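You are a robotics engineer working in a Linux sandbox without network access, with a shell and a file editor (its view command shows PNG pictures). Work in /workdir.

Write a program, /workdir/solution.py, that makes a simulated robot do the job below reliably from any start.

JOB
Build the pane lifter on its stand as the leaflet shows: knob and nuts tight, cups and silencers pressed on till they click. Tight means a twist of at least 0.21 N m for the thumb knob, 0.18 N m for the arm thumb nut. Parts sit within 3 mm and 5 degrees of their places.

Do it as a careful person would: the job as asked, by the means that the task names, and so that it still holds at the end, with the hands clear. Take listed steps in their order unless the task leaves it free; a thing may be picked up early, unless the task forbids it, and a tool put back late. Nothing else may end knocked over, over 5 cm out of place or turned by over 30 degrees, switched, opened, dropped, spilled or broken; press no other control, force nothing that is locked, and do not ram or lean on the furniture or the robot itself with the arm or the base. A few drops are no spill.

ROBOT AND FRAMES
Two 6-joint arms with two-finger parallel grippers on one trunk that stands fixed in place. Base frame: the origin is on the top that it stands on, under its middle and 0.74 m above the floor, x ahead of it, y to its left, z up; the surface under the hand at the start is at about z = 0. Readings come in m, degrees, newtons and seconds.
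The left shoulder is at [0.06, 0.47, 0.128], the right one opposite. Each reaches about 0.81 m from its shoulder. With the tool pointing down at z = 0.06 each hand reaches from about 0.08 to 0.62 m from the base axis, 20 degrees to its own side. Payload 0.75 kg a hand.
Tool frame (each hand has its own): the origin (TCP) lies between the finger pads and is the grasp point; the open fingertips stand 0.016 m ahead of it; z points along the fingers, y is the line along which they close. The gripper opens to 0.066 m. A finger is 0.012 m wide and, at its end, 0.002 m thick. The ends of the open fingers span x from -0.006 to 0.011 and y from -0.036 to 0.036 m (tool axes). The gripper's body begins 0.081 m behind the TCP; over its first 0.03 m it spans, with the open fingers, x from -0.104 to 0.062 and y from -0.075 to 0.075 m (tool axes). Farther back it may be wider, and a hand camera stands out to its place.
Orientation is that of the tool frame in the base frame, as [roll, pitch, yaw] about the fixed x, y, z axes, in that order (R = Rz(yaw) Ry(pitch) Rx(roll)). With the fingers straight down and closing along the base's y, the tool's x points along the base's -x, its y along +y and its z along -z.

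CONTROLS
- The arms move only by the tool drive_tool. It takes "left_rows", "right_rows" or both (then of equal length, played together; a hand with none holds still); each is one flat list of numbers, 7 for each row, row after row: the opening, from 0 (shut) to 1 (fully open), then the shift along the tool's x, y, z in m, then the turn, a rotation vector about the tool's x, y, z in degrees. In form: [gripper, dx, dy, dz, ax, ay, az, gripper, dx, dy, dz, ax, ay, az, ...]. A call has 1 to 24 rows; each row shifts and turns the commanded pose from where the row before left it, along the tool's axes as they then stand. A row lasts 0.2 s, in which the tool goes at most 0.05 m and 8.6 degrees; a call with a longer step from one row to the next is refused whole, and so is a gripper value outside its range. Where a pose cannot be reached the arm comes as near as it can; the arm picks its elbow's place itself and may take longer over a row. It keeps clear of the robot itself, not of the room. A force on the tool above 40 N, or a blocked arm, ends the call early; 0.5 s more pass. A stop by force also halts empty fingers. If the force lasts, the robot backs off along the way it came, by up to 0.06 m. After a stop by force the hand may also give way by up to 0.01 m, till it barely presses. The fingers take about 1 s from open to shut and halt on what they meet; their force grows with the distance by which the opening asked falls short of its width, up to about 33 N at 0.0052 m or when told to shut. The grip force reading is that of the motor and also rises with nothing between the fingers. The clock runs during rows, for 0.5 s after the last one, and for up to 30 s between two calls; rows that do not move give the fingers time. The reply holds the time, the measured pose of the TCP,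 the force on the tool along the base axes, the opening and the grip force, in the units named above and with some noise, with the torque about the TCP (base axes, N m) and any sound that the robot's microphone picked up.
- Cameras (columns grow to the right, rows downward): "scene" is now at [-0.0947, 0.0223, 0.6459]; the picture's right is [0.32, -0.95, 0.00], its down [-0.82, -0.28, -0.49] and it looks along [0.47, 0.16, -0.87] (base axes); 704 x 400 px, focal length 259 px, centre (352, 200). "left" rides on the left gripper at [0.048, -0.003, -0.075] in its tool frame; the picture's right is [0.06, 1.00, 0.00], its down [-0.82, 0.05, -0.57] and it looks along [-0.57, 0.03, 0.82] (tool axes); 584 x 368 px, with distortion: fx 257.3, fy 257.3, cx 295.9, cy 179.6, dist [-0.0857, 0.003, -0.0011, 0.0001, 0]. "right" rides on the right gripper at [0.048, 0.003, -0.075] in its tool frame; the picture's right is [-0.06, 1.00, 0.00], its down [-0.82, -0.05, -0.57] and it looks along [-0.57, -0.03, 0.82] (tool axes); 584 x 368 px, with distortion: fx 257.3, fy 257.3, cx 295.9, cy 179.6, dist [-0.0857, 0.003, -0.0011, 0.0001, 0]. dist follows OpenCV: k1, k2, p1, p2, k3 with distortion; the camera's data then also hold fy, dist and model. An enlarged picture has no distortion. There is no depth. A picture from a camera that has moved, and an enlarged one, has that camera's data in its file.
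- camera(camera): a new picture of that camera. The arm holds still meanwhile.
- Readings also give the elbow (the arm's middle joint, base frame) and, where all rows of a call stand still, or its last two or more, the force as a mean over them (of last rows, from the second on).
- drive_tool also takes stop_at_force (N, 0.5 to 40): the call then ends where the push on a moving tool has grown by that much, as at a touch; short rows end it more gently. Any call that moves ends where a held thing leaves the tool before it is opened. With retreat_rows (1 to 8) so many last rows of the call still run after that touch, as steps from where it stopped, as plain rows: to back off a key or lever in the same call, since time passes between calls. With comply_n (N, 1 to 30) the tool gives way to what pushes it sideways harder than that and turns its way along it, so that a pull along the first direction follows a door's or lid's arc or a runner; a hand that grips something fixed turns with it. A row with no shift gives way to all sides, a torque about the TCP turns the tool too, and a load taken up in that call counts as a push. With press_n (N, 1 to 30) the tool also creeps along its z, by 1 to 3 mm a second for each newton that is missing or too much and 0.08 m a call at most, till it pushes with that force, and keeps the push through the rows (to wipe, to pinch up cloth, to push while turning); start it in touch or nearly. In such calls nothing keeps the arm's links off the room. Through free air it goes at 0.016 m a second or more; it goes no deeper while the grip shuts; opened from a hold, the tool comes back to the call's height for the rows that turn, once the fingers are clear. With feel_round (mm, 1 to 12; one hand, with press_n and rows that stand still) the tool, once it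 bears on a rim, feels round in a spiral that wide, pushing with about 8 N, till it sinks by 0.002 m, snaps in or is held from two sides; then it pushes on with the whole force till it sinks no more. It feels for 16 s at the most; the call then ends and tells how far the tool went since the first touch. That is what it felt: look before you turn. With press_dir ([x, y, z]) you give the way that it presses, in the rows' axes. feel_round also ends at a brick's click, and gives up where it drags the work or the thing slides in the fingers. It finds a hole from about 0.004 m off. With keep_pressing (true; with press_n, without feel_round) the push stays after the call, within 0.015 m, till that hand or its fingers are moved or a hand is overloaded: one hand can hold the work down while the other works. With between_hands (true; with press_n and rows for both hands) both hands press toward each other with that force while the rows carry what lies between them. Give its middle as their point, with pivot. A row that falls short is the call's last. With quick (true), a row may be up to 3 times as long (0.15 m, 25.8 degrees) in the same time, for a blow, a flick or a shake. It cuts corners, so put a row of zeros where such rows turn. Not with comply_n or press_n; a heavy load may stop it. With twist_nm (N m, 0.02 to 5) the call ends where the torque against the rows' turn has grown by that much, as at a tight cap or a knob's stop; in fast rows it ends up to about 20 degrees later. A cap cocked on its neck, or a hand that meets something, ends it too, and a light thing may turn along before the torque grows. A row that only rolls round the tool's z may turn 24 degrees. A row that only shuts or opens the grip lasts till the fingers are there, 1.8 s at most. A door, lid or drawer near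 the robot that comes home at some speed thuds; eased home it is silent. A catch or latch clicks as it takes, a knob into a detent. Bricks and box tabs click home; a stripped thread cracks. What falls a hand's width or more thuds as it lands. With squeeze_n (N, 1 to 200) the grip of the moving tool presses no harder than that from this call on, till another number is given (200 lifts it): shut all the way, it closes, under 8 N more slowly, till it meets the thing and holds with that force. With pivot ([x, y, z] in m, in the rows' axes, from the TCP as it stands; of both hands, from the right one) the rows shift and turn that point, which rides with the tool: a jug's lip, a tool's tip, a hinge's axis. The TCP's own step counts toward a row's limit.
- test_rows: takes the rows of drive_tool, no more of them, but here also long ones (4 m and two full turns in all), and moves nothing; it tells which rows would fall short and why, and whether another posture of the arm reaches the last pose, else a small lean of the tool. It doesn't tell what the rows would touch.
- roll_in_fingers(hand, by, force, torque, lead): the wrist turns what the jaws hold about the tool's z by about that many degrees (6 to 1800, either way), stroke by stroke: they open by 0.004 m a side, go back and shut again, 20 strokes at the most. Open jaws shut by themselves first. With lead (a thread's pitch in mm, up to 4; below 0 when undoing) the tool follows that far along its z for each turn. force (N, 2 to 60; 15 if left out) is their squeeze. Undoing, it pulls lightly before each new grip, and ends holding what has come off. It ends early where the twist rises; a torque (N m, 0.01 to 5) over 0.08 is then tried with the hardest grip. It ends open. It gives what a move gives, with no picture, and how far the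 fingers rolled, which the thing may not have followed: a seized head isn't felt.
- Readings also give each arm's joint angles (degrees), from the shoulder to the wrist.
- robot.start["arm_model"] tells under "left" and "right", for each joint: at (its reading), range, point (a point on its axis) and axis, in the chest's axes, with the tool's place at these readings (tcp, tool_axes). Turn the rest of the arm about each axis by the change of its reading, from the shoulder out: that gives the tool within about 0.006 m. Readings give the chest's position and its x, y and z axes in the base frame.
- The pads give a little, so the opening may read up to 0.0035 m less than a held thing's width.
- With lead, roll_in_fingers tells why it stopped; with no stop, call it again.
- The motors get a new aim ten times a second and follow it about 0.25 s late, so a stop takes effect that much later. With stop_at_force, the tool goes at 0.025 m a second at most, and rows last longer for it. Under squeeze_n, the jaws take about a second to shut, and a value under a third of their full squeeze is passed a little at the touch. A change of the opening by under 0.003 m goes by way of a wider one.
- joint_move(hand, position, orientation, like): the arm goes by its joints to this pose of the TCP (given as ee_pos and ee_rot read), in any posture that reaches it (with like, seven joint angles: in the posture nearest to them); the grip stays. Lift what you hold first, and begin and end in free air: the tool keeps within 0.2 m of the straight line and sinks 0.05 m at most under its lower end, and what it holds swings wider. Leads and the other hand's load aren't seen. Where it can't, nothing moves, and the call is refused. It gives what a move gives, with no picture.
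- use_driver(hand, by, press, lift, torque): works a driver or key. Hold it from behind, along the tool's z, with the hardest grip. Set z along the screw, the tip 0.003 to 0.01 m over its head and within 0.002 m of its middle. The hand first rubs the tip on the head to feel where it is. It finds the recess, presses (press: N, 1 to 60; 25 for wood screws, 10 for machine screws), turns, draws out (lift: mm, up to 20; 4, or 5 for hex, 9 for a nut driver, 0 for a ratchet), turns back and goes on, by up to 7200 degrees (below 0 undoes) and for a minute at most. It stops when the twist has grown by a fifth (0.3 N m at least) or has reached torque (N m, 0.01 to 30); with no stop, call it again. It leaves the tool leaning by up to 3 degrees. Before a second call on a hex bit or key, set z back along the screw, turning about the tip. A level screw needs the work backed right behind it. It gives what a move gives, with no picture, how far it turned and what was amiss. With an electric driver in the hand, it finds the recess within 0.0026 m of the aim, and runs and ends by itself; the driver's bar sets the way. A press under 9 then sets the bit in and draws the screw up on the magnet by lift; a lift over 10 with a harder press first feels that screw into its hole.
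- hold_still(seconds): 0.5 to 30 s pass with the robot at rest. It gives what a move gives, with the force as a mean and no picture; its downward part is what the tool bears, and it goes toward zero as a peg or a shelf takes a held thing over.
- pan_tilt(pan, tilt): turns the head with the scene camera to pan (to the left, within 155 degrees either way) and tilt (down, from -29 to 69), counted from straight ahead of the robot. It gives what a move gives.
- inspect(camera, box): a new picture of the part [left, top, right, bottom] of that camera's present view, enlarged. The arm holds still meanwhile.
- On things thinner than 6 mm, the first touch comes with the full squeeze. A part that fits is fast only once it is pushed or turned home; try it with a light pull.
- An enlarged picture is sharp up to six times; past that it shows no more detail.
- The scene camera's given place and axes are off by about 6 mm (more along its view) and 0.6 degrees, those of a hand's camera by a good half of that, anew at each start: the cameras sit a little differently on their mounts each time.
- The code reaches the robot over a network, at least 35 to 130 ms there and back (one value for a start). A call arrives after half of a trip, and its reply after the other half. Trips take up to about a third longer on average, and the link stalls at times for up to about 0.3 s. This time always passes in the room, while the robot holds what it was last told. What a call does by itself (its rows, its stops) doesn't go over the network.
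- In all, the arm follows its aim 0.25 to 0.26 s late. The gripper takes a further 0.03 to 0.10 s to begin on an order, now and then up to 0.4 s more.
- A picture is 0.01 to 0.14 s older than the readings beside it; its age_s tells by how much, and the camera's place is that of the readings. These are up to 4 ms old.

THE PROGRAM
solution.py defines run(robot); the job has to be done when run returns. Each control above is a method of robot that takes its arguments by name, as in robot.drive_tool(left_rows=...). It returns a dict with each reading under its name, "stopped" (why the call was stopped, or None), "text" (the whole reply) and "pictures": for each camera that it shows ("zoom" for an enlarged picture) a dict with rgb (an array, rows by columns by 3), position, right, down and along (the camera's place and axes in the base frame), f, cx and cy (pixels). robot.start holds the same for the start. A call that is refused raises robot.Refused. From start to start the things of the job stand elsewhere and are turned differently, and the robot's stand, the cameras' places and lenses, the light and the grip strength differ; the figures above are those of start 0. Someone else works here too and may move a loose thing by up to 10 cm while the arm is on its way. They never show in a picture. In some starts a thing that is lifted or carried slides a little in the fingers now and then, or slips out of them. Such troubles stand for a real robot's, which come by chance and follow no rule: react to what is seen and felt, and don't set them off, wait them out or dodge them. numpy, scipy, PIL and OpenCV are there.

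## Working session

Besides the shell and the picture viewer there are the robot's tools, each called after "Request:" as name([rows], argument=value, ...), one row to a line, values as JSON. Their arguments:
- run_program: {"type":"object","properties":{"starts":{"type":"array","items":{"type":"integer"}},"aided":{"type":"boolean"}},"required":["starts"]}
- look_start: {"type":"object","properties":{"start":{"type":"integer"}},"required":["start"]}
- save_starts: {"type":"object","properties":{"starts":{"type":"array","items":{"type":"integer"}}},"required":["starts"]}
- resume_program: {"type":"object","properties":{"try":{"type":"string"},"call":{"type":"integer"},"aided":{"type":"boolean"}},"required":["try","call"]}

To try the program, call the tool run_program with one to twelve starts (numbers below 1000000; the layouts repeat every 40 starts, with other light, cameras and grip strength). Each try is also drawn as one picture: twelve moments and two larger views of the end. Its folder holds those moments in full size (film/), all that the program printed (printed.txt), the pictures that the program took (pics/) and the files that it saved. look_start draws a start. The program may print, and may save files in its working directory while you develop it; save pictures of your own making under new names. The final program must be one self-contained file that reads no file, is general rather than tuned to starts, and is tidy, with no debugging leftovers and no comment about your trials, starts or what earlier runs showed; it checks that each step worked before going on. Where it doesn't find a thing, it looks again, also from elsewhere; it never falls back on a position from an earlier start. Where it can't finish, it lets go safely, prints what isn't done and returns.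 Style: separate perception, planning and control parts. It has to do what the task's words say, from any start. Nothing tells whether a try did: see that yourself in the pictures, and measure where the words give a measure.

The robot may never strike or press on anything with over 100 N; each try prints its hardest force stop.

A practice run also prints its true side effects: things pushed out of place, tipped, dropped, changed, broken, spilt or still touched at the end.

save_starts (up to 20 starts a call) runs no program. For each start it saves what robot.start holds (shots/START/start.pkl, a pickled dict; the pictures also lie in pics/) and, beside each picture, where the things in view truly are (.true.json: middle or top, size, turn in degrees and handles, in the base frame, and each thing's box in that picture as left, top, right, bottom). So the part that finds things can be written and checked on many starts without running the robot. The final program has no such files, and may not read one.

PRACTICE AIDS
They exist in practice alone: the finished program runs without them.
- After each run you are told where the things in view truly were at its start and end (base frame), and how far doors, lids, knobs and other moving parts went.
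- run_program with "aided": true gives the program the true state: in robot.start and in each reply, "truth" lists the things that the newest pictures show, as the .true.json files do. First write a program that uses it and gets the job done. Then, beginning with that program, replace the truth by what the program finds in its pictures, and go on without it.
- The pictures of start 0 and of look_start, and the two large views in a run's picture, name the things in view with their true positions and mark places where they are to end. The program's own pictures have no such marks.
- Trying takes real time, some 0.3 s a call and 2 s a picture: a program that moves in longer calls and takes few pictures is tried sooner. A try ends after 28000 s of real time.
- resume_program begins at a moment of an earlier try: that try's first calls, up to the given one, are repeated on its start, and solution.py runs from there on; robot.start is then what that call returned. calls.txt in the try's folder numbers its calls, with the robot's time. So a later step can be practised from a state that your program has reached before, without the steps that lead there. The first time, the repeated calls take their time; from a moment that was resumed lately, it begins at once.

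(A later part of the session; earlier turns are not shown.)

Request:
run_program(starts=[219,220,221,222,223,224,225,226,227,228,229,230])

```text
start 219: the program ran to its end; ended at 1328 s after 964 calls; force stops 0; side effects: none; picture: runs/048_start219/film.png
truly, at the start (base frame, m): main beam middle [0.204, 0.19, 0.018], turned -104.0 degrees; vacuum ejector middle [0.452, 0.369, 0.011], turned 47.0 degrees; cross arm middle [0.51, 0.081, 0.025], turned 31.0 degrees; buffer sleeve middle [0.227, -0.017, 0.012], turned -57.0 degrees; buffer sleeve middle [0.507, -0.433, 0.012], turned -43.0 degrees; cross arm middle [0.409, 0.24, 0.025], turned 98.0 degrees; buffer sleeve middle [0.446, -0.17, 0.012], turned 90.0 degrees; buffer sleeve middle [0.46, -0.044, 0.012], turned 103.0 degrees; thumb knob middle [0.289, -0.133, 0.01], turned 135.0 degrees; arm thumb nut middle [0.537, -0.065, 0.008], turned -166.0 degrees; exhaust silencer middle [0.314, -0.226, 0.016], turned 26.0 degrees; bellows suction cup middle [0.497, -0.305, 0.016], turned -14.0 degrees; bellows suction cup middle [0.313, -0.325, 0.016], turned 17.0 degrees; arm thumb nut middle [0.49, -0.139, 0.008], turned -142.0 degrees; exhaust silencer middle [0.37, -0.194, 0.016], turned 159.0 degrees; bellows suction cup middle [0.428, -0.256, 0.016], turned -89.0 degrees
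truly, at the end (base frame, m): main beam middle [0.36, 0.03, 0.068], turned 90.0 degrees; vacuum ejector middle [0.36, 0.029, 0.073], turned 90.0 degrees; cross arm middle [0.362, -0.067, 0.087], turned -90.0 degrees; buffer sleeve middle [0.419, 0.127, 0.09], turned -59.0 degrees; buffer sleeve middle [0.299, 0.126, 0.09], turned -157.0 degrees; cross arm middle [0.359, 0.126, 0.087], turned -90.0 degrees; buffer sleeve middle [0.422, -0.066, 0.09], turned 30.0 degrees; buffer sleeve middle [0.301, -0.067, 0.09], turned 145.0 degrees; thumb knob middle [0.36, 0.03, 0.093], turned 39.0 degrees; arm thumb nut middle [0.361, -0.067, 0.082], turned -173.0 degrees; exhaust silencer middle [0.36, -0.012, 0.091], turned -79.0 degrees; bellows suction cup middle [0.419, 0.126, 0.118], turned 166.0 degrees; bellows suction cup middle [0.299, 0.126, 0.118], turned -104.0 degrees; arm thumb nut middle [0.36, 0.127, 0.082], turned 119.0 degrees; exhaust silencer middle [0.36, 0.07, 0.091], turned 67.0 degrees; bellows suction cup middle [0.422, -0.067, 0.118], turned -149.0 degrees
Setback: the sleeve is not as it was seen
The pane lifter is built.

start 220: the program ran to its end; ended at 1319 s after 1000 calls; force stops 0; side effects: none; picture: runs/048_start220/film.png
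truly, at the start (base frame, m): main beam middle [0.328, 0.061, 0.018], turned 176.0 degrees; vacuum ejector middle [0.482, 0.271, 0.011], turned 13.0 degrees; cross arm middle [0.114, 0.186, 0.025], turned 171.0 degrees; buffer sleeve middle [0.303, -0.2, 0.012], turned 99.0 degrees; buffer sleeve middle [0.209, -0.517, 0.012], turned -30.0 degrees; cross arm middle [0.445, 0.181, 0.025], turned -104.0 degrees; buffer sleeve middle [0.243, -0.429, 0.012], turned -15.0 degrees; buffer sleeve middle [0.195, -0.225, 0.012], turned 63.0 degrees; thumb knob middle [0.356, -0.193, 0.01], turned 62.0 degrees; arm thumb nut middle [0.478, -0.2, 0.008], turned 143.0 degrees; exhaust silencer middle [0.436, -0.285, 0.016], turned 177.0 degrees; bellows suction cup middle [0.258, -0.06, 0.016], turned -51.0 degrees; bellows suction cup middle [0.495, -0.062, 0.016], turned -135.0 degrees; arm thumb nut middle [0.377, -0.346, 0.008], turned -51.0 degrees; exhaust silencer middle [0.402, -0.209, 0.016], turned -2.0 degrees; bellows suction cup middle [0.158, -0.312, 0.016], turned 53.0 degrees
truly, at the end (base frame, m): main beam middle [0.36, -0.07, 0.068], turned -90.0 degrees; vacuum ejector middle [0.36, -0.071, 0.073], turned -90.0 degrees; cross arm middle [0.36, -0.167, 0.087], turned 90.0 degrees; buffer sleeve middle [0.3, -0.166, 0.09], turned 26.0 degrees; buffer sleeve middle [0.42, 0.028, 0.09], turned -120.0 degrees; cross arm middle [0.36, 0.027, 0.087], turned -90.0 degrees; buffer sleeve middle [0.299, 0.027, 0.09], turned 169.0 degrees; buffer sleeve middle [0.42, -0.168, 0.09], turned 64.0 degrees; thumb knob middle [0.36, -0.07, 0.093], turned 131.0 degrees; arm thumb nut middle [0.361, -0.167, 0.082], turned -24.0 degrees; exhaust silencer middle [0.36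, -0.03, 0.091], turned -94.0 degrees; bellows suction cup middle [0.42, 0.027, 0.118], turned -95.0 degrees; bellows suction cup middle [0.3, -0.166, 0.118], turned 133.0 degrees; arm thumb nut middle [0.36, 0.027, 0.082], turned -150.0 degrees; exhaust silencer middle [0.36, -0.112, 0.091], turned -18.0 degrees; bellows suction cup middle [0.42, -0.167, 0.118], turned 39.0 degrees
Setback: the thumb knob is not as it was seen
The pane lifter is built.

start 221: the program ran to its end; ended at 1668 s after 1262 calls; force stops 0; side effects: none; picture: runs/048_start221/film.png
truly, at the start (base frame, m): main beam middle [0.262, 0.235, 0.018], turned 1.0 degrees; vacuum ejector middle [0.462, 0.218, 0.011], turned -176.0 degrees; cross arm middle [0.291, 0.497, 0.025], turned 102.0 degrees; buffer sleeve middle [0.23, -0.101, 0.012], turned -145.0 degrees; buffer sleeve middle [0.545, 0.139, 0.012], turned -174.0 degrees; cross arm middle [0.311, 0.354, 0.025], turned -92.0 degrees; buffer sleeve middle [0.563, -0.087, 0.012], turned 49.0 degrees; buffer sleeve middle [0.369, -0.147, 0.012], turned 17.0 degrees; thumb knob middle [0.37, -0.328, 0.01], turned -104.0 degrees; arm thumb nut middle [0.51, -0.223, 0.008], turned -48.0 degrees; exhaust silencer middle [0.499, -0.091, 0.016], turned 176.0 degrees; bellows suction cup middle [0.608, -0.337, 0.016], turned 166.0 degrees; bellows suction cup middle [0.244, 0.07, 0.016], turned 39.0 degrees; arm thumb nut middle [0.374, -0.234, 0.008], turned 70.0 degrees; exhaust silencer middle [0.438, -0.031, 0.016], turned 117.0 degrees; bellows suction cup middle [0.56, 0.034, 0.016], turned -51.0 degrees
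truly, at the end (base frame, m): main beam middle [0.41, 0.08, 0.068], turned 90.0 degrees; vacuum ejector middle [0.409, 0.081, 0.073], turned -90.0 degrees; cross arm middle [0.408, 0.178, 0.087], turned 90.0 degrees; buffer sleeve middle [0.468, 0.179, 0.09], turned 174.0 degrees; buffer sleeve middle [0.348, 0.177, 0.09], turned 1.0 degrees; cross arm middle [0.41, -0.017, 0.087], turned 90.0 degrees; buffer sleeve middle [0.35, -0.017, 0.09], turned -133.0 degrees; thumb knob middle [0.41, 0.08, 0.093], turned 162.0 degrees; arm thumb nut middle [0.41, -0.017, 0.082], turned 149.0 degrees; exhaust silencer middle [0.409, 0.04, 0.091], turned -136.0 degrees; bellows suction cup middle [0.47, -0.017, 0.118], turned -59.0 degrees; bellows suction cup middle [0.468, 0.178, 0.118], turned 39.0 degrees; arm thumb nut middle [0.409, 0.177, 0.082], turned 167.0 degrees; exhaust silencer middle [0.409, 0.122, 0.091], turned 43.0 degrees; bellows suction cup middle [0.348, 0.177, 0.118], turned 11.0 degrees; bellows suction cup middle [0.35, -0.017, 0.118], turned -46.0 degrees
Setback: the near right cup has not gone on straight
Setback: the near right cup keeps catching
The pane lifter is built.

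start 222: the program ran to its end; ended at 1568 s after 1142 calls; force stops 0; side effects: none; picture: runs/048_start222/film.png
truly, at the start (base frame, m): main beam middle [0.377, 0.259, 0.018], turned -11.0 degrees; vacuum ejector middle [0.222, 0.403, 0.011], turned -123.0 degrees; cross arm middle [0.565, 0.363, 0.025], turned 10.0 degrees; buffer sleeve middle [0.332, -0.031, 0.012], turned -155.0 degrees; buffer sleeve middle [0.263, 0.08, 0.012], turned -119.0 degrees; cross arm middle [0.371, 0.399, 0.025], turned -83.0 degrees; buffer sleeve middle [0.388, -0.387, 0.012], turned -55.0 degrees; buffer sleeve middle [0.428, -0.28, 0.012], turned -45.0 degrees; thumb knob middle [0.25, -0.062, 0.01], turned 140.0 degrees; arm thumb nut middle [0.517, 0.034, 0.008], turned 115.0 degrees; exhaust silencer middle [0.46, -0.126, 0.016], turned 48.0 degrees; bellows suction cup middle [0.237, 0.008, 0.016], turned -172.0 degrees; bellows suction cup middle [0.221, -0.28, 0.016], turned 72.0 degrees; arm thumb nut middle [0.318, -0.076, 0.008], turned -53.0 degrees; exhaust silencer middle [0.3, -0.246, 0.016], turned -72.0 degrees; bellows suction cup middle [0.487, -0.06, 0.016], turned 178.0 degrees
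truly, at the end (base frame, m): main beam middle [0.41, 0.08, 0.068], turned -90.0 degrees; vacuum ejector middle [0.41, 0.08, 0.073], turned -90.0 degrees; cross arm middle [0.409, 0.177, 0.087], turned -89.0 degrees; buffer sleeve middle [0.348, 0.176, 0.09], turned 105.0 degrees; buffer sleeve middle [0.469, 0.178, 0.09], turned -118.0 degrees; cross arm middle [0.41, -0.017, 0.087], turned 92.0 degrees; buffer sleeve middle [0.47, -0.015, 0.09], turned -143.0 degrees; buffer sleeve middle [0.35, -0.019, 0.09], turned 157.0 degrees; thumb knob middle [0.41, 0.08, 0.093], turned 100.0 degrees; arm thumb nut middle [0.41, -0.017, 0.082], turned -91.0 degrees; exhaust silencer middle [0.41, 0.039, 0.091], turned 108.0 degrees; bellows suction cup middle [0.469, 0.178, 0.118], turned -170.0 degrees; bellows suction cup middle [0.47, -0.015, 0.118], turned -29.0 degrees; arm thumb nut middle [0.409, 0.177, 0.082], turned -8.0 degrees; exhaust silencer middle [0.41, 0.121, 0.091], turned -42.0 degrees; bellows suction cup middle [0.349, 0.176, 0.118], turned -177.0 degrees
The label of the ejector could not be read
Setback: the thumb nut is not as it was seen
The pane lifter is built.

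start 223: the program ran to its end; ended at 1366 s after 1011 calls; force stops 0; side effects: none; picture: runs/048_start223/film.png
truly, at the start (base frame, m): main beam middle [0.217, 0.459, 0.018], turned 122.0 degrees; vacuum ejector middle [0.49, 0.457, 0.011], turned -107.0 degrees; cross arm middle [0.389, 0.325, 0.025], turned 28.0 degrees; buffer sleeve middle [0.115, -0.191, 0.012], turned -60.0 degrees; buffer sleeve middle [0.156, 0.025, 0.012], turned -61.0 degrees; cross arm middle [0.276, 0.254, 0.025], turned 176.0 degrees; buffer sleeve middle [0.191, 0.066, 0.012], turned -5.0 degrees; buffer sleeve middle [0.254, -0.407, 0.012], turned 51.0 degrees; thumb knob middle [0.393, 0.191, 0.01], turned -80.0 degrees; arm thumb nut middle [0.084, -0.133, 0.008], turned -131.0 degrees; exhaust silencer middle [0.393, -0.385, 0.016], turned -71.0 degrees; bellows suction cup middle [0.338, -0.113, 0.016], turned 75.0 degrees; bellows suction cup middle [0.255, -0.111, 0.016], turned 120.0 degrees; arm thumb nut middle [0.465, 0.16, 0.008], turned -102.0 degrees; exhaust silencer middle [0.193, -0.222, 0.016], turned 163.0 degrees; bellows suction cup middle [0.584, -0.31, 0.016], turned 111.0 degrees
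truly, at the end (base frame, m): main beam middle [0.31, 0.079, 0.068], turned -90.0 degrees; vacuum ejector middle [0.311, 0.079, 0.073], turned -90.0 degrees; cross arm middle [0.312, 0.176, 0.087], turned 89.0 degrees; buffer sleeve middle [0.25, -0.017, 0.09], turned 96.0 degrees; buffer sleeve middle [0.252, 0.176, 0.09], turned 115.0 degrees; cross arm middle [0.31, -0.017, 0.087], turned -91.0 degrees; buffer sleeve middle [0.372, 0.175, 0.09], turned -5.0 degrees; buffer sleeve middle [0.371, -0.018, 0.09], turned -10.0 degrees; thumb knob middle [0.31, 0.08, 0.093], turned -1.0 degrees; arm thumb nut middle [0.31, -0.018, 0.082], turned 55.0 degrees; exhaust silencer middle [0.311, 0.12, 0.091], turned 123.0 degrees; bellows suction cup middle [0.25, -0.017, 0.118], turned -135.0 degrees; bellows suction cup middle [0.372, 0.175, 0.118], turned -15.0 degrees; arm thumb nut middle [0.311, 0.176, 0.082], turned -21.0 degrees; exhaust silencer middle [0.311, 0.038, 0.091], turned 72.0 degrees; bellows suction cup middle [0.252, 0.176, 0.118], turned 106.0 degrees
Setback: the left cross arm does not seem to sit right
The pane lifter is built.

start 224: the program ran to its end; ended at 1220 s after 920 calls; force stops 0; side effects: none; picture: runs/048_start224/film.png
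truly, at the start (base frame, m): main beam middle [0.179, 0.232, 0.018], turned -179.0 degrees; vacuum ejector middle [0.174, 0.333, 0.011], turned 0.0 degrees; cross arm middle [0.429, 0.349, 0.025], turned -64.0 degrees; buffer sleeve middle [0.489, -0.26, 0.012], turned -90.0 degrees; buffer sleeve middle [0.177, 0.014, 0.012], turned 66.0 degrees; cross arm middle [0.383, 0.052, 0.025], turned 7.0 degrees; buffer sleeve middle [0.302, -0.199, 0.012], turned 76.0 degrees; buffer sleeve middle [0.217, -0.387, 0.012], turned 15.0 degrees; thumb knob middle [0.425, -0.281, 0.01], turned 167.0 degrees; arm thumb nut middle [0.17, -0.041, 0.008], turned -58.0 degrees; exhaust silencer middle [0.11, -0.129, 0.016], turned 155.0 degrees; bellows suction cup middle [0.119, 0.018, 0.016], turned -72.0 degrees; bellows suction cup middle [0.202, -0.283, 0.016], turned 8.0 degrees; arm thumb nut middle [0.044, -0.269, 0.008], turned 90.0 degrees; exhaust silencer middle [0.152, -0.152, 0.016], turned 50.0 degrees; bellows suction cup middle [0.233, -0.069, 0.016], turned -144.0 degrees
truly, at the end (base frame, m): main beam middle [0.26, 0.079, 0.068], turned 90.0 degrees; vacuum ejector middle [0.26, 0.079, 0.073], turned 90.0 degrees; cross arm middle [0.259, 0.177, 0.087], turned 91.0 degrees; buffer sleeve middle [0.2, -0.017, 0.09], turned 164.0 degrees; buffer sleeve middle [0.318, 0.177, 0.09], turned 96.0 degrees; cross arm middle [0.26, -0.018, 0.087], turned -90.0 degrees; buffer sleeve middle [0.32, -0.017, 0.09], turned 75.0 degrees; buffer sleeve middle [0.199, 0.177, 0.09], turned -76.0 degrees; thumb knob middle [0.26, 0.08, 0.093], turned -167.0 degrees; arm thumb nut middle [0.259, 0.176, 0.082], turned 1.0 degrees; exhaust silencer middle [0.26, 0.038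, 0.091], turned 64.0 degrees; bellows suction cup middle [0.319, 0.177, 0.118], turned -72.0 degrees; bellows suction cup middle [0.32, -0.018, 0.118], turned 9.0 degrees; arm thumb nut middle [0.26, -0.018, 0.082], turned -73.0 degrees; exhaust silencer middle [0.26, 0.12, 0.091], turned 35.0 degrees; bellows suction cup middle [0.199, 0.176, 0.118], turned 133.0 degrees
The label of the ejector could not be read
The pane lifter is built.

start 225: the program ran to its end; ended at 674 s after 470 calls; force stops 0; side effects: none; picture: runs/048_start225/film.png
truly, at the start (base frame, m): main beam middle [0.099, 0.295, 0.018], turned 6.0 degrees; vacuum ejector middle [0.208, 0.439, 0.011], turned 103.0 degrees; cross arm middle [0.503, 0.315, 0.025], turned 13.0 degrees; buffer sleeve middle [0.423, 0.144, 0.012], turned 16.0 degrees; buffer sleeve middle [0.281, -0.267, 0.012], turned -8.0 degrees; cross arm middle [0.308, 0.278, 0.025], turned -166.0 degrees; buffer sleeve middle [0.337, -0.083, 0.012], turned -179.0 degrees; buffer sleeve middle [0.185, -0.399, 0.012], turned -21.0 degrees; thumb knob middle [0.17, -0.19, 0.01], turned -163.0 degrees; arm thumb nut middle [0.453, 0.055, 0.008], turned -117.0 degrees; exhaust silencer middle [0.187, -0.024, 0.016], turned -138.0 degrees; bellows suction cup middle [0.202, 0.211, 0.016], turned -63.0 degrees; bellows suction cup middle [0.402, -0.007, 0.016], turned 44.0 degrees; arm thumb nut middle [0.454, -0.302, 0.008], turned 115.0 degrees; exhaust silencer middle [0.183, -0.257, 0.016], turned 28.0 degrees; bellows suction cup middle [0.27, -0.326, 0.016], turned 169.0 degrees
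truly, at the end (base frame, m): main beam middle [0.31, 0.081, 0.068], turned -90.0 degrees; vacuum ejector middle [0.31, 0.08, 0.073], turned -90.0 degrees; cross arm middle [0.309, 0.178, 0.087], turned -89.0 degrees; buffer sleeve middle [0.424, 0.171, 0.012], turned -10.0 degrees; buffer sleeve middle [0.281, -0.267, 0.012], turned -8.0 degrees; cross arm middle [0.372, 0.153, 0.048], turned 170.0 degrees; buffer sleeve middle [0.337, -0.083, 0.012], turned -179.0 degrees; buffer sleeve middle [0.185, -0.399, 0.012], turned -21.0 degrees; thumb knob middle [0.31, 0.08, 0.093], turned 12.0 degrees; arm thumb nut middle [0.453, 0.055, 0.008], turned -117.0 degrees; exhaust silencer middle [0.187, -0.024, 0.016], turned -138.0 degrees; bellows suction cup middle [0.202, 0.211, 0.016], turned -63.0 degrees; bellows suction cup middle [0.081, 0.177, 0.016], turned -46.0 degrees; arm thumb nut middle [0.454, -0.302, 0.008], turned 115.0 degrees; exhaust silencer middle [0.183, -0.257, 0.016], turned 28.0 degrees; bellows suction cup middle [0.27, -0.326, 0.016], turned 169.0 degrees
The label of the ejector could not be read
Setback: the left arm was stopped: stopped in row 1 (left hand): the held thing left the tool; the commanded pose is now the measured one
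Setback: the left arm was stopped: stopped in row 5 (left hand): the held thing left the tool; the commanded pose is now the measured one
Stopping: no part was found for the right cross arm
Not done: right cross arm, left thumb nut, right thumb nut, left silencer, right silencer, far left sleeve, near left sleeve, far right sleeve, near right sleeve, far left cup, near left cup, far right cup, near right cup

start 226: the program ran to its end; ended at 1504 s after 1094 calls; force stops 0; side effects: none; picture: runs/048_start226/film.png
truly, at the start (base frame, m): main beam middle [0.3, 0.375, 0.018], turned 74.0 degrees; vacuum ejector middle [0.427, 0.27, 0.011], turned -32.0 degrees; cross arm middle [0.47, -0.09, 0.025], turned -73.0 degrees; buffer sleeve middle [0.539, -0.36, 0.012], turned -166.0 degrees; buffer sleeve middle [0.232, -0.342, 0.012], turned -100.0 degrees; cross arm middle [0.489, 0.088, 0.025], turned -9.0 degrees; buffer sleeve middle [0.374, -0.273, 0.012], turned 137.0 degrees; buffer sleeve middle [0.313, -0.393, 0.012], turned 7.0 degrees; thumb knob middle [0.516, -0.226, 0.01], turned -109.0 degrees; arm thumb nut middle [0.417, 0.155, 0.008], turned -171.0 degrees; exhaust silencer middle [0.318, -0.11, 0.016], turned 24.0 degrees; bellows suction cup middle [0.365, -0.217, 0.016], turned 158.0 degrees; bellows suction cup middle [0.178, -0.039, 0.016], turned -178.0 degrees; arm thumb nut middle [0.237, -0.059, 0.008], turned -76.0 degrees; exhaust silencer middle [0.56, -0.473, 0.016], turned -160.0 degrees; bellows suction cup middle [0.177, -0.219, 0.016], turned 121.0 degrees
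truly, at the end (base frame, m): main beam middle [0.36, 0.03, 0.068], turned -90.0 degrees; vacuum ejector middle [0.36, 0.031, 0.073], turned -90.0 degrees; cross arm middle [0.361, -0.066, 0.087], turned 90.0 degrees; buffer sleeve middle [0.419, 0.128, 0.09], turned -167.0 degrees; buffer sleeve middle [0.42, -0.067, 0.09], turned -161.0 degrees; cross arm middle [0.359, 0.128, 0.087], turned -90.0 degrees; buffer sleeve middle [0.3, -0.066, 0.09], turned -103.0 degrees; buffer sleeve middle [0.299, 0.128, 0.09], turned -98.0 degrees; thumb knob middle [0.36, 0.03, 0.093], turned 156.0 degrees; arm thumb nut middle [0.36, 0.127, 0.082], turned 86.0 degrees; exhaust silencer middle [0.36, -0.01, 0.091], turned 40.0 degrees; bellows suction cup middle [0.299, 0.127, 0.118], turned 54.0 degrees; bellows suction cup middle [0.419, 0.128, 0.118], turned 10.0 degrees; arm thumb nut middle [0.36, -0.067, 0.082], turned 112.0 degrees; exhaust silencer middle [0.36, 0.072, 0.091], turned 35.0 degrees; bellows suction cup middle [0.301, -0.066, 0.118], turned -57.0 degrees
Setback: the thumb nut is not as it was seen
Setback: the far left cup does not click
Setback: the suction cup cannot be made out in the fingers
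The pane lifter is built.

start 227: the program ran to its end; ended at 1332 s after 985 calls; force stops 0; side effects: none; picture: runs/048_start227/film.png
truly, at the start (base frame, m): main beam middle [0.09, 0.242, 0.018], turned -115.0 degrees; vacuum ejector middle [0.252, 0.52, 0.011], turned -60.0 degrees; cross arm middle [0.239, 0.288, 0.025], turned -30.0 degrees; buffer sleeve middle [0.304, -0.11, 0.012], turned 167.0 degrees; buffer sleeve middle [0.387, -0.128, 0.012], turned 95.0 degrees; cross arm middle [0.449, 0.469, 0.025], turned 170.0 degrees; buffer sleeve middle [0.423, -0.125, 0.012], turned 166.0 degrees; buffer sleeve middle [0.231, -0.037, 0.012], turned 121.0 degrees; thumb knob middle [0.443, 0.095, 0.01], turned 97.0 degrees; arm thumb nut middle [0.251, -0.27, 0.008], turned -55.0 degrees; exhaust silencer middle [0.316, -0.184, 0.016], turned -161.0 degrees; bellows suction cup middle [0.195, 0.124, 0.016], turned -105.0 degrees; bellows suction cup middle [0.197, 0.036, 0.016], turned -8.0 degrees; arm thumb nut middle [0.245, -0.136, 0.008], turned -155.0 degrees; exhaust silencer middle [0.168, -0.06, 0.016], turned 153.0 degrees; bellows suction cup middle [0.461, -0.347, 0.016], turned -132.0 degrees
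truly, at the end (base frame, m): main beam middle [0.31, 0.081, 0.068], turned -90.0 degrees; vacuum ejector middle [0.31, 0.08, 0.073], turned -90.0 degrees; cross arm middle [0.31, -0.017, 0.087], turned 90.0 degrees; buffer sleeve middle [0.368, 0.178, 0.09], turned 77.0 degrees; buffer sleeve middle [0.371, -0.017, 0.09], turned 37.0 degrees; cross arm middle [0.309, 0.177, 0.087], turned -90.0 degrees; buffer sleeve middle [0.25, -0.017, 0.09], turned -9.0 degrees; buffer sleeve middle [0.248, 0.177, 0.09], turned 33.0 degrees; thumb knob middle [0.31, 0.08, 0.093], turned 146.0 degrees; arm thumb nut middle [0.309, 0.178, 0.082], turned -29.0 degrees; exhaust silencer middle [0.31, 0.039, 0.091], turned 109.0 degrees; bellows suction cup middle [0.369, 0.177, 0.118], turned -105.0 degrees; bellows suction cup middle [0.249, 0.177, 0.118], turned 171.0 degrees; arm thumb nut middle [0.31, -0.016, 0.082], turned 18.0 degrees; exhaust silencer middle [0.309, 0.121, 0.091], turned -116.0 degrees; bellows suction cup middle [0.37, -0.017, 0.118], turned 153.0 degrees
Setback: the near right cup does not click
Setback: the near right cup does not click
The pane lifter is built.

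start 228: the program ran to its end; ended at 1149 s after 900 calls; force stops 0; side effects: none; picture: runs/048_start228/film.png
truly, at the start (base frame, m): main beam middle [0.292, 0.386, 0.018], turned -106.0 degrees; vacuum ejector middle [0.393, 0.574, 0.011], turned 15.0 degrees; cross arm middle [0.136, 0.319, 0.025], turned -9.0 degrees; buffer sleeve middle [0.154, 0.119, 0.012], turned 166.0 degrees; buffer sleeve middle [0.413, 0.09, 0.012], turned 102.0 degrees; cross arm middle [0.45, 0.348, 0.025], turned -158.0 degrees; buffer sleeve middle [0.368, -0.1, 0.012], turned -60.0 degrees; buffer sleeve middle [0.11, -0.159, 0.012], turned -6.0 degrees; thumb knob middle [0.422, 0.141, 0.01], turned -25.0 degrees; arm thumb nut middle [0.454, -0.047, 0.008], turned 14.0 degrees; exhaust silencer middle [0.342, -0.183, 0.016], turned 109.0 degrees; bellows suction cup middle [0.29, -0.037, 0.016], turned -150.0 degrees; bellows suction cup middle [0.436, 0.205, 0.016], turned -127.0 degrees; arm thumb nut middle [0.536, -0.142, 0.008], turned -96.0 degrees; exhaust silencer middle [0.179, -0.071, 0.016], turned 130.0 degrees; bellows suction cup middle [0.201, -0.256, 0.016], turned -123.0 degrees
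truly, at the end (base frame, m): main beam middle [0.309, 0.131, 0.068], turned -90.0 degrees; vacuum ejector middle [0.31, 0.131, 0.073], turned 90.0 degrees; cross arm middle [0.309, 0.034, 0.087], turned -90.0 degrees; buffer sleeve middle [0.249, 0.228, 0.09], turned -14.0 degrees; buffer sleeve middle [0.37, 0.228, 0.09], turned 87.0 degrees; cross arm middle [0.309, 0.228, 0.087], turned 90.0 degrees; buffer sleeve middle [0.369, 0.034, 0.09], turned -165.0 degrees; buffer sleeve middle [0.248, 0.034, 0.09], turned 175.0 degrees; thumb knob middle [0.31, 0.13, 0.093], turned 24.0 degrees; arm thumb nut middle [0.309, 0.034, 0.082], turned -12.0 degrees; exhaust silencer middle [0.31, 0.09, 0.091], turned 4.0 degrees; bellows suction cup middle [0.249, 0.227, 0.118], turned -45.0 degrees; bellows suction cup middle [0.369, 0.228, 0.118], turned -141.0 degrees; arm thumb nut middle [0.31, 0.228, 0.082], turned -118.0 degrees; exhaust silencer middle [0.31, 0.172, 0.091], turned -155.0 degrees; bellows suction cup middle [0.249, 0.034, 0.118], turned 57.0 degrees
The pane lifter is built.

start 229: the program ran to its end; ended at 1518 s after 1140 calls; force stops 0; side effects: none; picture: runs/048_start229/film.png
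truly, at the start (base frame, m): main beam middle [0.203, 0.242, 0.018], turned 172.0 degrees; vacuum ejector middle [0.534, 0.412, 0.011], turned 147.0 degrees; cross arm middle [0.425, 0.183, 0.025], turned 1.0 degrees; buffer sleeve middle [0.217, 0.176, 0.012], turned 97.0 degrees; buffer sleeve middle [0.477, -0.008, 0.012], turned -4.0 degrees; cross arm middle [0.375, 0.271, 0.025], turned 177.0 degrees; buffer sleeve middle [0.236, 0.083, 0.012], turned 52.0 degrees; buffer sleeve middle [0.18, -0.029, 0.012], turned 12.0 degrees; thumb knob middle [0.266, -0.285, 0.01], turned 7.0 degrees; arm thumb nut middle [0.428, 0.072, 0.008], turned -98.0 degrees; exhaust silencer middle [0.266, -0.021, 0.016], turned -4.0 degrees; bellows suction cup middle [0.164, 0.072, 0.016], turned 34.0 degrees; bellows suction cup middle [0.221, -0.165, 0.016], turned 70.0 degrees; arm thumb nut middle [0.389, -0.03, 0.008], turned 74.0 degrees; exhaust silencer middle [0.143, -0.085, 0.016], turned -128.0 degrees; bellows suction cup middle [0.451, -0.176, 0.016], turned -115.0 degrees
truly, at the end (base frame, m): main beam middle [0.309, 0.081, 0.068], turned 90.0 degrees; vacuum ejector middle [0.31, 0.08, 0.073], turned 90.0 degrees; cross arm middle [0.309, -0.016, 0.087], turned 90.0 degrees; buffer sleeve middle [0.249, -0.016, 0.09], turned -67.0 degrees; buffer sleeve middle [0.369, -0.015, 0.09], turned 56.0 degrees; cross arm middle [0.309, 0.178, 0.087], turned 91.0 degrees; buffer sleeve middle [0.248, 0.177, 0.09], turned -128.0 degrees; buffer sleeve middle [0.369, 0.178, 0.09], turned 12.0 degrees; thumb knob middle [0.31, 0.08, 0.093], turned -166.0 degrees; arm thumb nut middle [0.309, 0.178, 0.082], turned -23.0 degrees; exhaust silencer middle [0.31, 0.121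, 0.091], turned -95.0 degrees; bellows suction cup middle [0.369, 0.178, 0.118], turned 34.0 degrees; bellows suction cup middle [0.249, -0.016, 0.118], turned -75.0 degrees; arm thumb nut middle [0.31, -0.016, 0.082], turned 56.0 degrees; exhaust silencer middle [0.31, 0.039, 0.091], turned 22.0 degrees; bellows suction cup middle [0.369, -0.016, 0.118], turned -174.0 degrees
Setback: the ejector is not as it was seen
Setback: the right arm was stopped: stopped (right hand): the held thing left the tool; the commanded pose is now the measured one
Setback: the near left cup does not click
Setback: the suction cup cannot be made out in the fingers
Setback: the suction cup is not as it was seen
The pane lifter is built.

start 230: the program ran to its end; ended at 1486 s after 1099 calls; force stops 0; side effects: none; picture: runs/048_start230/film.png
truly, at the start (base frame, m): main beam middle [0.144, 0.247, 0.018], turned 151.0 degrees; vacuum ejector middle [0.295, 0.398, 0.011], turned -94.0 degrees; cross arm middle [0.391, 0.217, 0.025], turned 16.0 degrees; buffer sleeve middle [0.161, 0.149, 0.012], turned 165.0 degrees; buffer sleeve middle [0.219, 0.04, 0.012], turned 90.0 degrees; cross arm middle [0.436, 0.369, 0.025], turned -95.0 degrees; buffer sleeve middle [0.124, 0.045, 0.012], turned -108.0 degrees; buffer sleeve middle [0.2, -0.428, 0.012], turned 6.0 degrees; thumb knob middle [0.458, -0.074, 0.01], turned 158.0 degrees; arm thumb nut middle [0.404, -0.059, 0.008], turned 11.0 degrees; exhaust silencer middle [0.227, -0.149, 0.016], turned -45.0 degrees; bellows suction cup middle [0.268, -0.21, 0.016], turned 100.0 degrees; bellows suction cup middle [0.442, 0.044, 0.016], turned 41.0 degrees; arm thumb nut middle [0.482, 0.126,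 0.008], turned 0.0 degrees; exhaust silencer middle [0.306, -0.044, 0.016], turned 46.0 degrees; bellows suction cup middle [0.333, -0.098, 0.016], turned -152.0 degrees
truly, at the end (base frame, m): main beam middle [0.31, 0.081, 0.068], turned -90.0 degrees; vacuum ejector middle [0.311, 0.08, 0.073], turned 90.0 degrees; cross arm middle [0.31, -0.017, 0.087], turned 89.0 degrees; buffer sleeve middle [0.369, 0.177, 0.09], turned 166.0 degrees; buffer sleeve middle [0.369, -0.017, 0.09], turned -121.0 degrees; cross arm middle [0.309, 0.177, 0.087], turned -90.0 degrees; buffer sleeve middle [0.249, 0.177, 0.09], turned 77.0 degrees; buffer sleeve middle [0.25, -0.015, 0.09], turned 176.0 degrees; thumb knob middle [0.31, 0.08, 0.093], turned 4.0 degrees; arm thumb nut middle [0.31, -0.016, 0.082], turned 83.0 degrees; exhaust silencer middle [0.311, 0.121, 0.091], turned -97.0 degrees; bellows suction cup middle [0.37, -0.017, 0.118], turned 39.0 degrees; bellows suction cup middle [0.369, 0.178, 0.118], turned -78.0 degrees; arm thumb nut middle [0.31, 0.178, 0.082], turned 57.0 degrees; exhaust silencer middle [0.311, 0.039, 0.091], turned 136.0 degrees; bellows suction cup middle [0.25, -0.016, 0.118], turned 117.0 degrees
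Setback: the left arm was stopped: stopped in row 7 (left hand): the held thing left the tool; the commanded pose is now the measured one
Setback: the sleeve is not as it was seen
The pane lifter is built.
```

```bash
cd /workdir/dev; python3 endshots.py 048; cat endshots.py | head -30; grep -l "could not be read" ../runs/04[0-8]*/printed.txt ../runs/04[0-8]*/log.txt | head -20
```

```text
(400, 640, 3)
import cv2, glob, numpy as np, sys, os
run = sys.argv[1]
dirs = sorted(glob.glob(f'/workdir/runs/{run}_start*'), key=lambda d: int(d.split('start')[-1]))
tiles, close = [], []
for d in dirs:
    im = cv2.imread(sorted(glob.glob(d + '/film/*.png'))[-1])
    b = im.astype(int); m = (b[..., 0] > b[..., 2] + 45) & (b[..., 0] > b[..., 1] + 20) & (b[..., 2] < 60)
    m[:, :im.shape[1] // 4] = 0; m[:, -im.shape[1] // 4:] = 0
    y, x = np.median(np.argwhere(m), axis=0).astype(int)
    t = cv2.resize(im[y - 55:y + 50, x - 70:x + 70], None, fx=3, fy=3, interpolation=cv2.INTER_CUBIC)
    cv2.putText(t, d.split('start')[-1], (5, 25), 0, 0.8, (0, 255, 255), 2); tiles.append(t)
    fs = sorted(glob.glob(d + '/pics/*.png'), key=lambda f: int(os.path.basename(f).split('_')[0]))
    t = cv2.imread(fs[-1]); cv2.putText(t, d.split('start')[-1], (5, 25), 0, 0.8, (0, 255, 255), 2); close.append(t)
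def grid(ts, n):
    ts = ts + [0 * ts[0]] * (-len(ts) % n)
    return np.vstack([np.hstack(ts[i:i + n]) for i in range(0, len(ts), n)])
cv2.imwrite('/tmp/ends.png', grid(tiles, 4)); cv2.imwrite('/tmp/close.png', grid(close, 3)); print(im.shape)
../runs/043_start162/printed.txt
../runs/044_start37/printed.txt
../runs/048_start222/printed.txt
../runs/048_start224/printed.txt
../runs/048_start225/printed.txt
../runs/043_start162/log.txt
```

View /tmp/close.png

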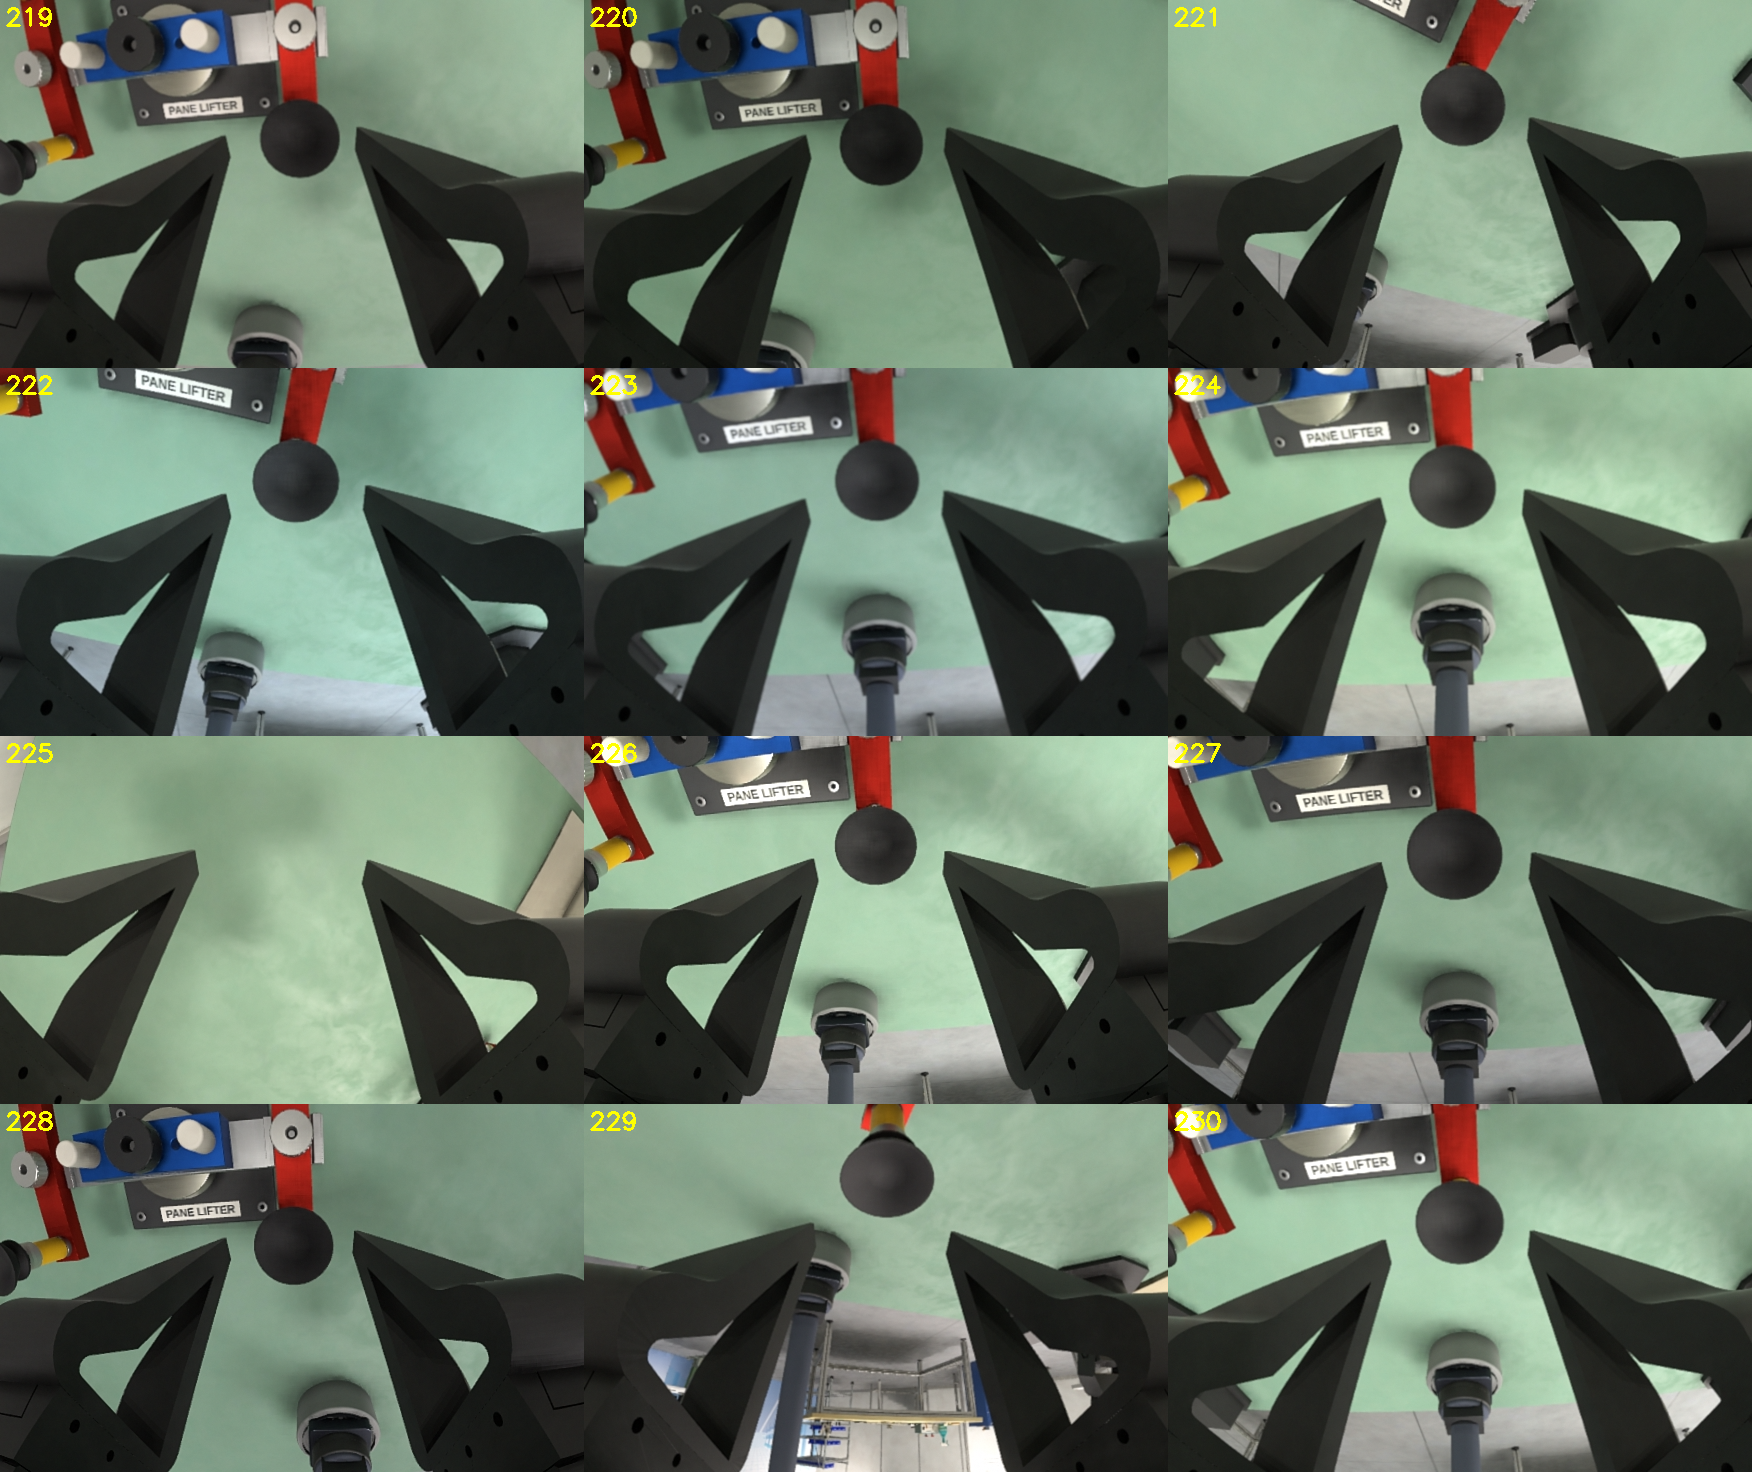

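View /tmp/ends.png

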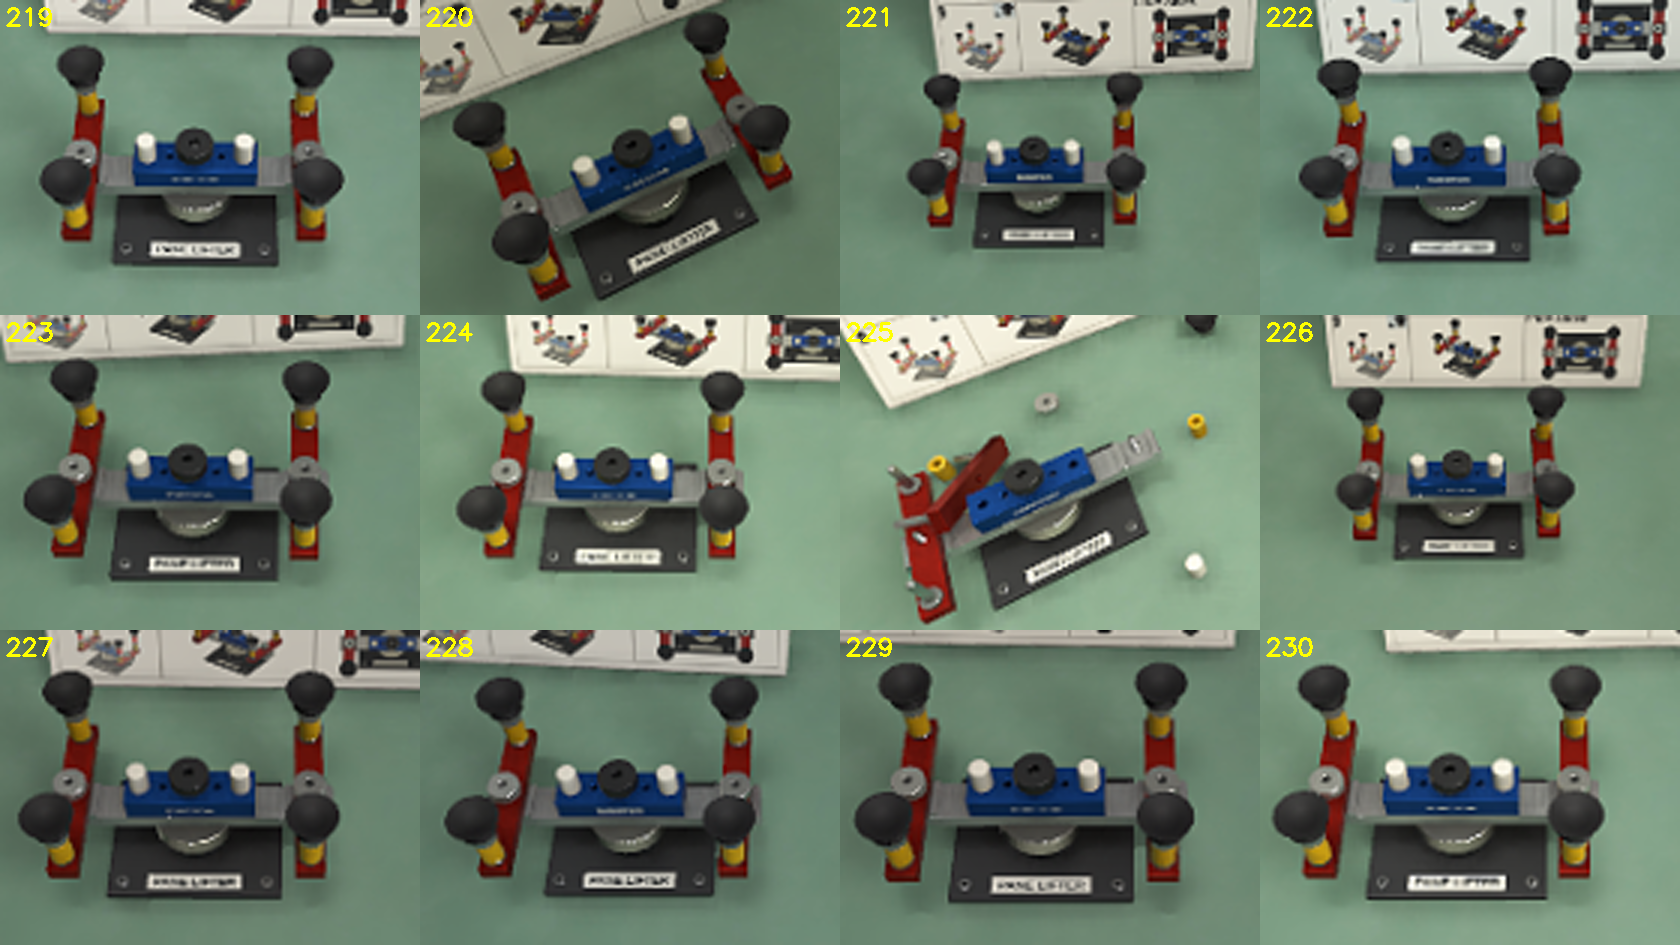

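```bash
cd /workdir/dev; grep -n pan_tilt ../runs/048_start225/calls.txt; for k in 219 220 221 222 223 224 226 227 229 230; do echo $k $(grep pan_tilt ../runs/048_start$k/calls.txt | awk '{print $1}'); done; cat around.py
```

```text
5:5 9.6 s pan_tilt
284:284 390.9 s pan_tilt
349:349 463.9 s pan_tilt
357:357 466.8 s pan_tilt
368:368 470.5 s pan_tilt
219 5
220 5 186 197 208 219
221 5
222 5 408
223 5
224 5
226 5 398
227 5
229 5 187
230 5 330 341 352 363 446
import cv2, glob, numpy as np, sys, os
def pics(run):
    d = f'/workdir/runs/{run}'
    ns = [int(l.split()[0]) for l in open(d + '/calls.txt') if l.split()[-1] in ('camera', 'inspect')]
    fs = sorted(glob.glob(d + '/pics/*.png'), key=lambda f: int(os.path.basename(f).split('_')[0]))[3:]
    assert len(ns) == len(fs), (len(ns), len(fs))
    return list(zip(ns, fs))
rows = []
for spec in sys.argv[1:]:
    run, n, a, b = spec.split(':'); P = pics(run); i = next(k for k, (m, f) in enumerate(P) if m >= int(n))
    row = []
    for m, f in P[i - int(a):i + int(b)]:
        t = cv2.resize(cv2.imread(f), (400, 252)); cv2.putText(t, f'{run[-2:]} c{m}', (5, 20), 0, 0.6, (0, 255, 255), 2); row.append(t)
    rows.append(np.hstack(row))
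cv2.imwrite('/tmp/a.png', np.vstack(rows))
```

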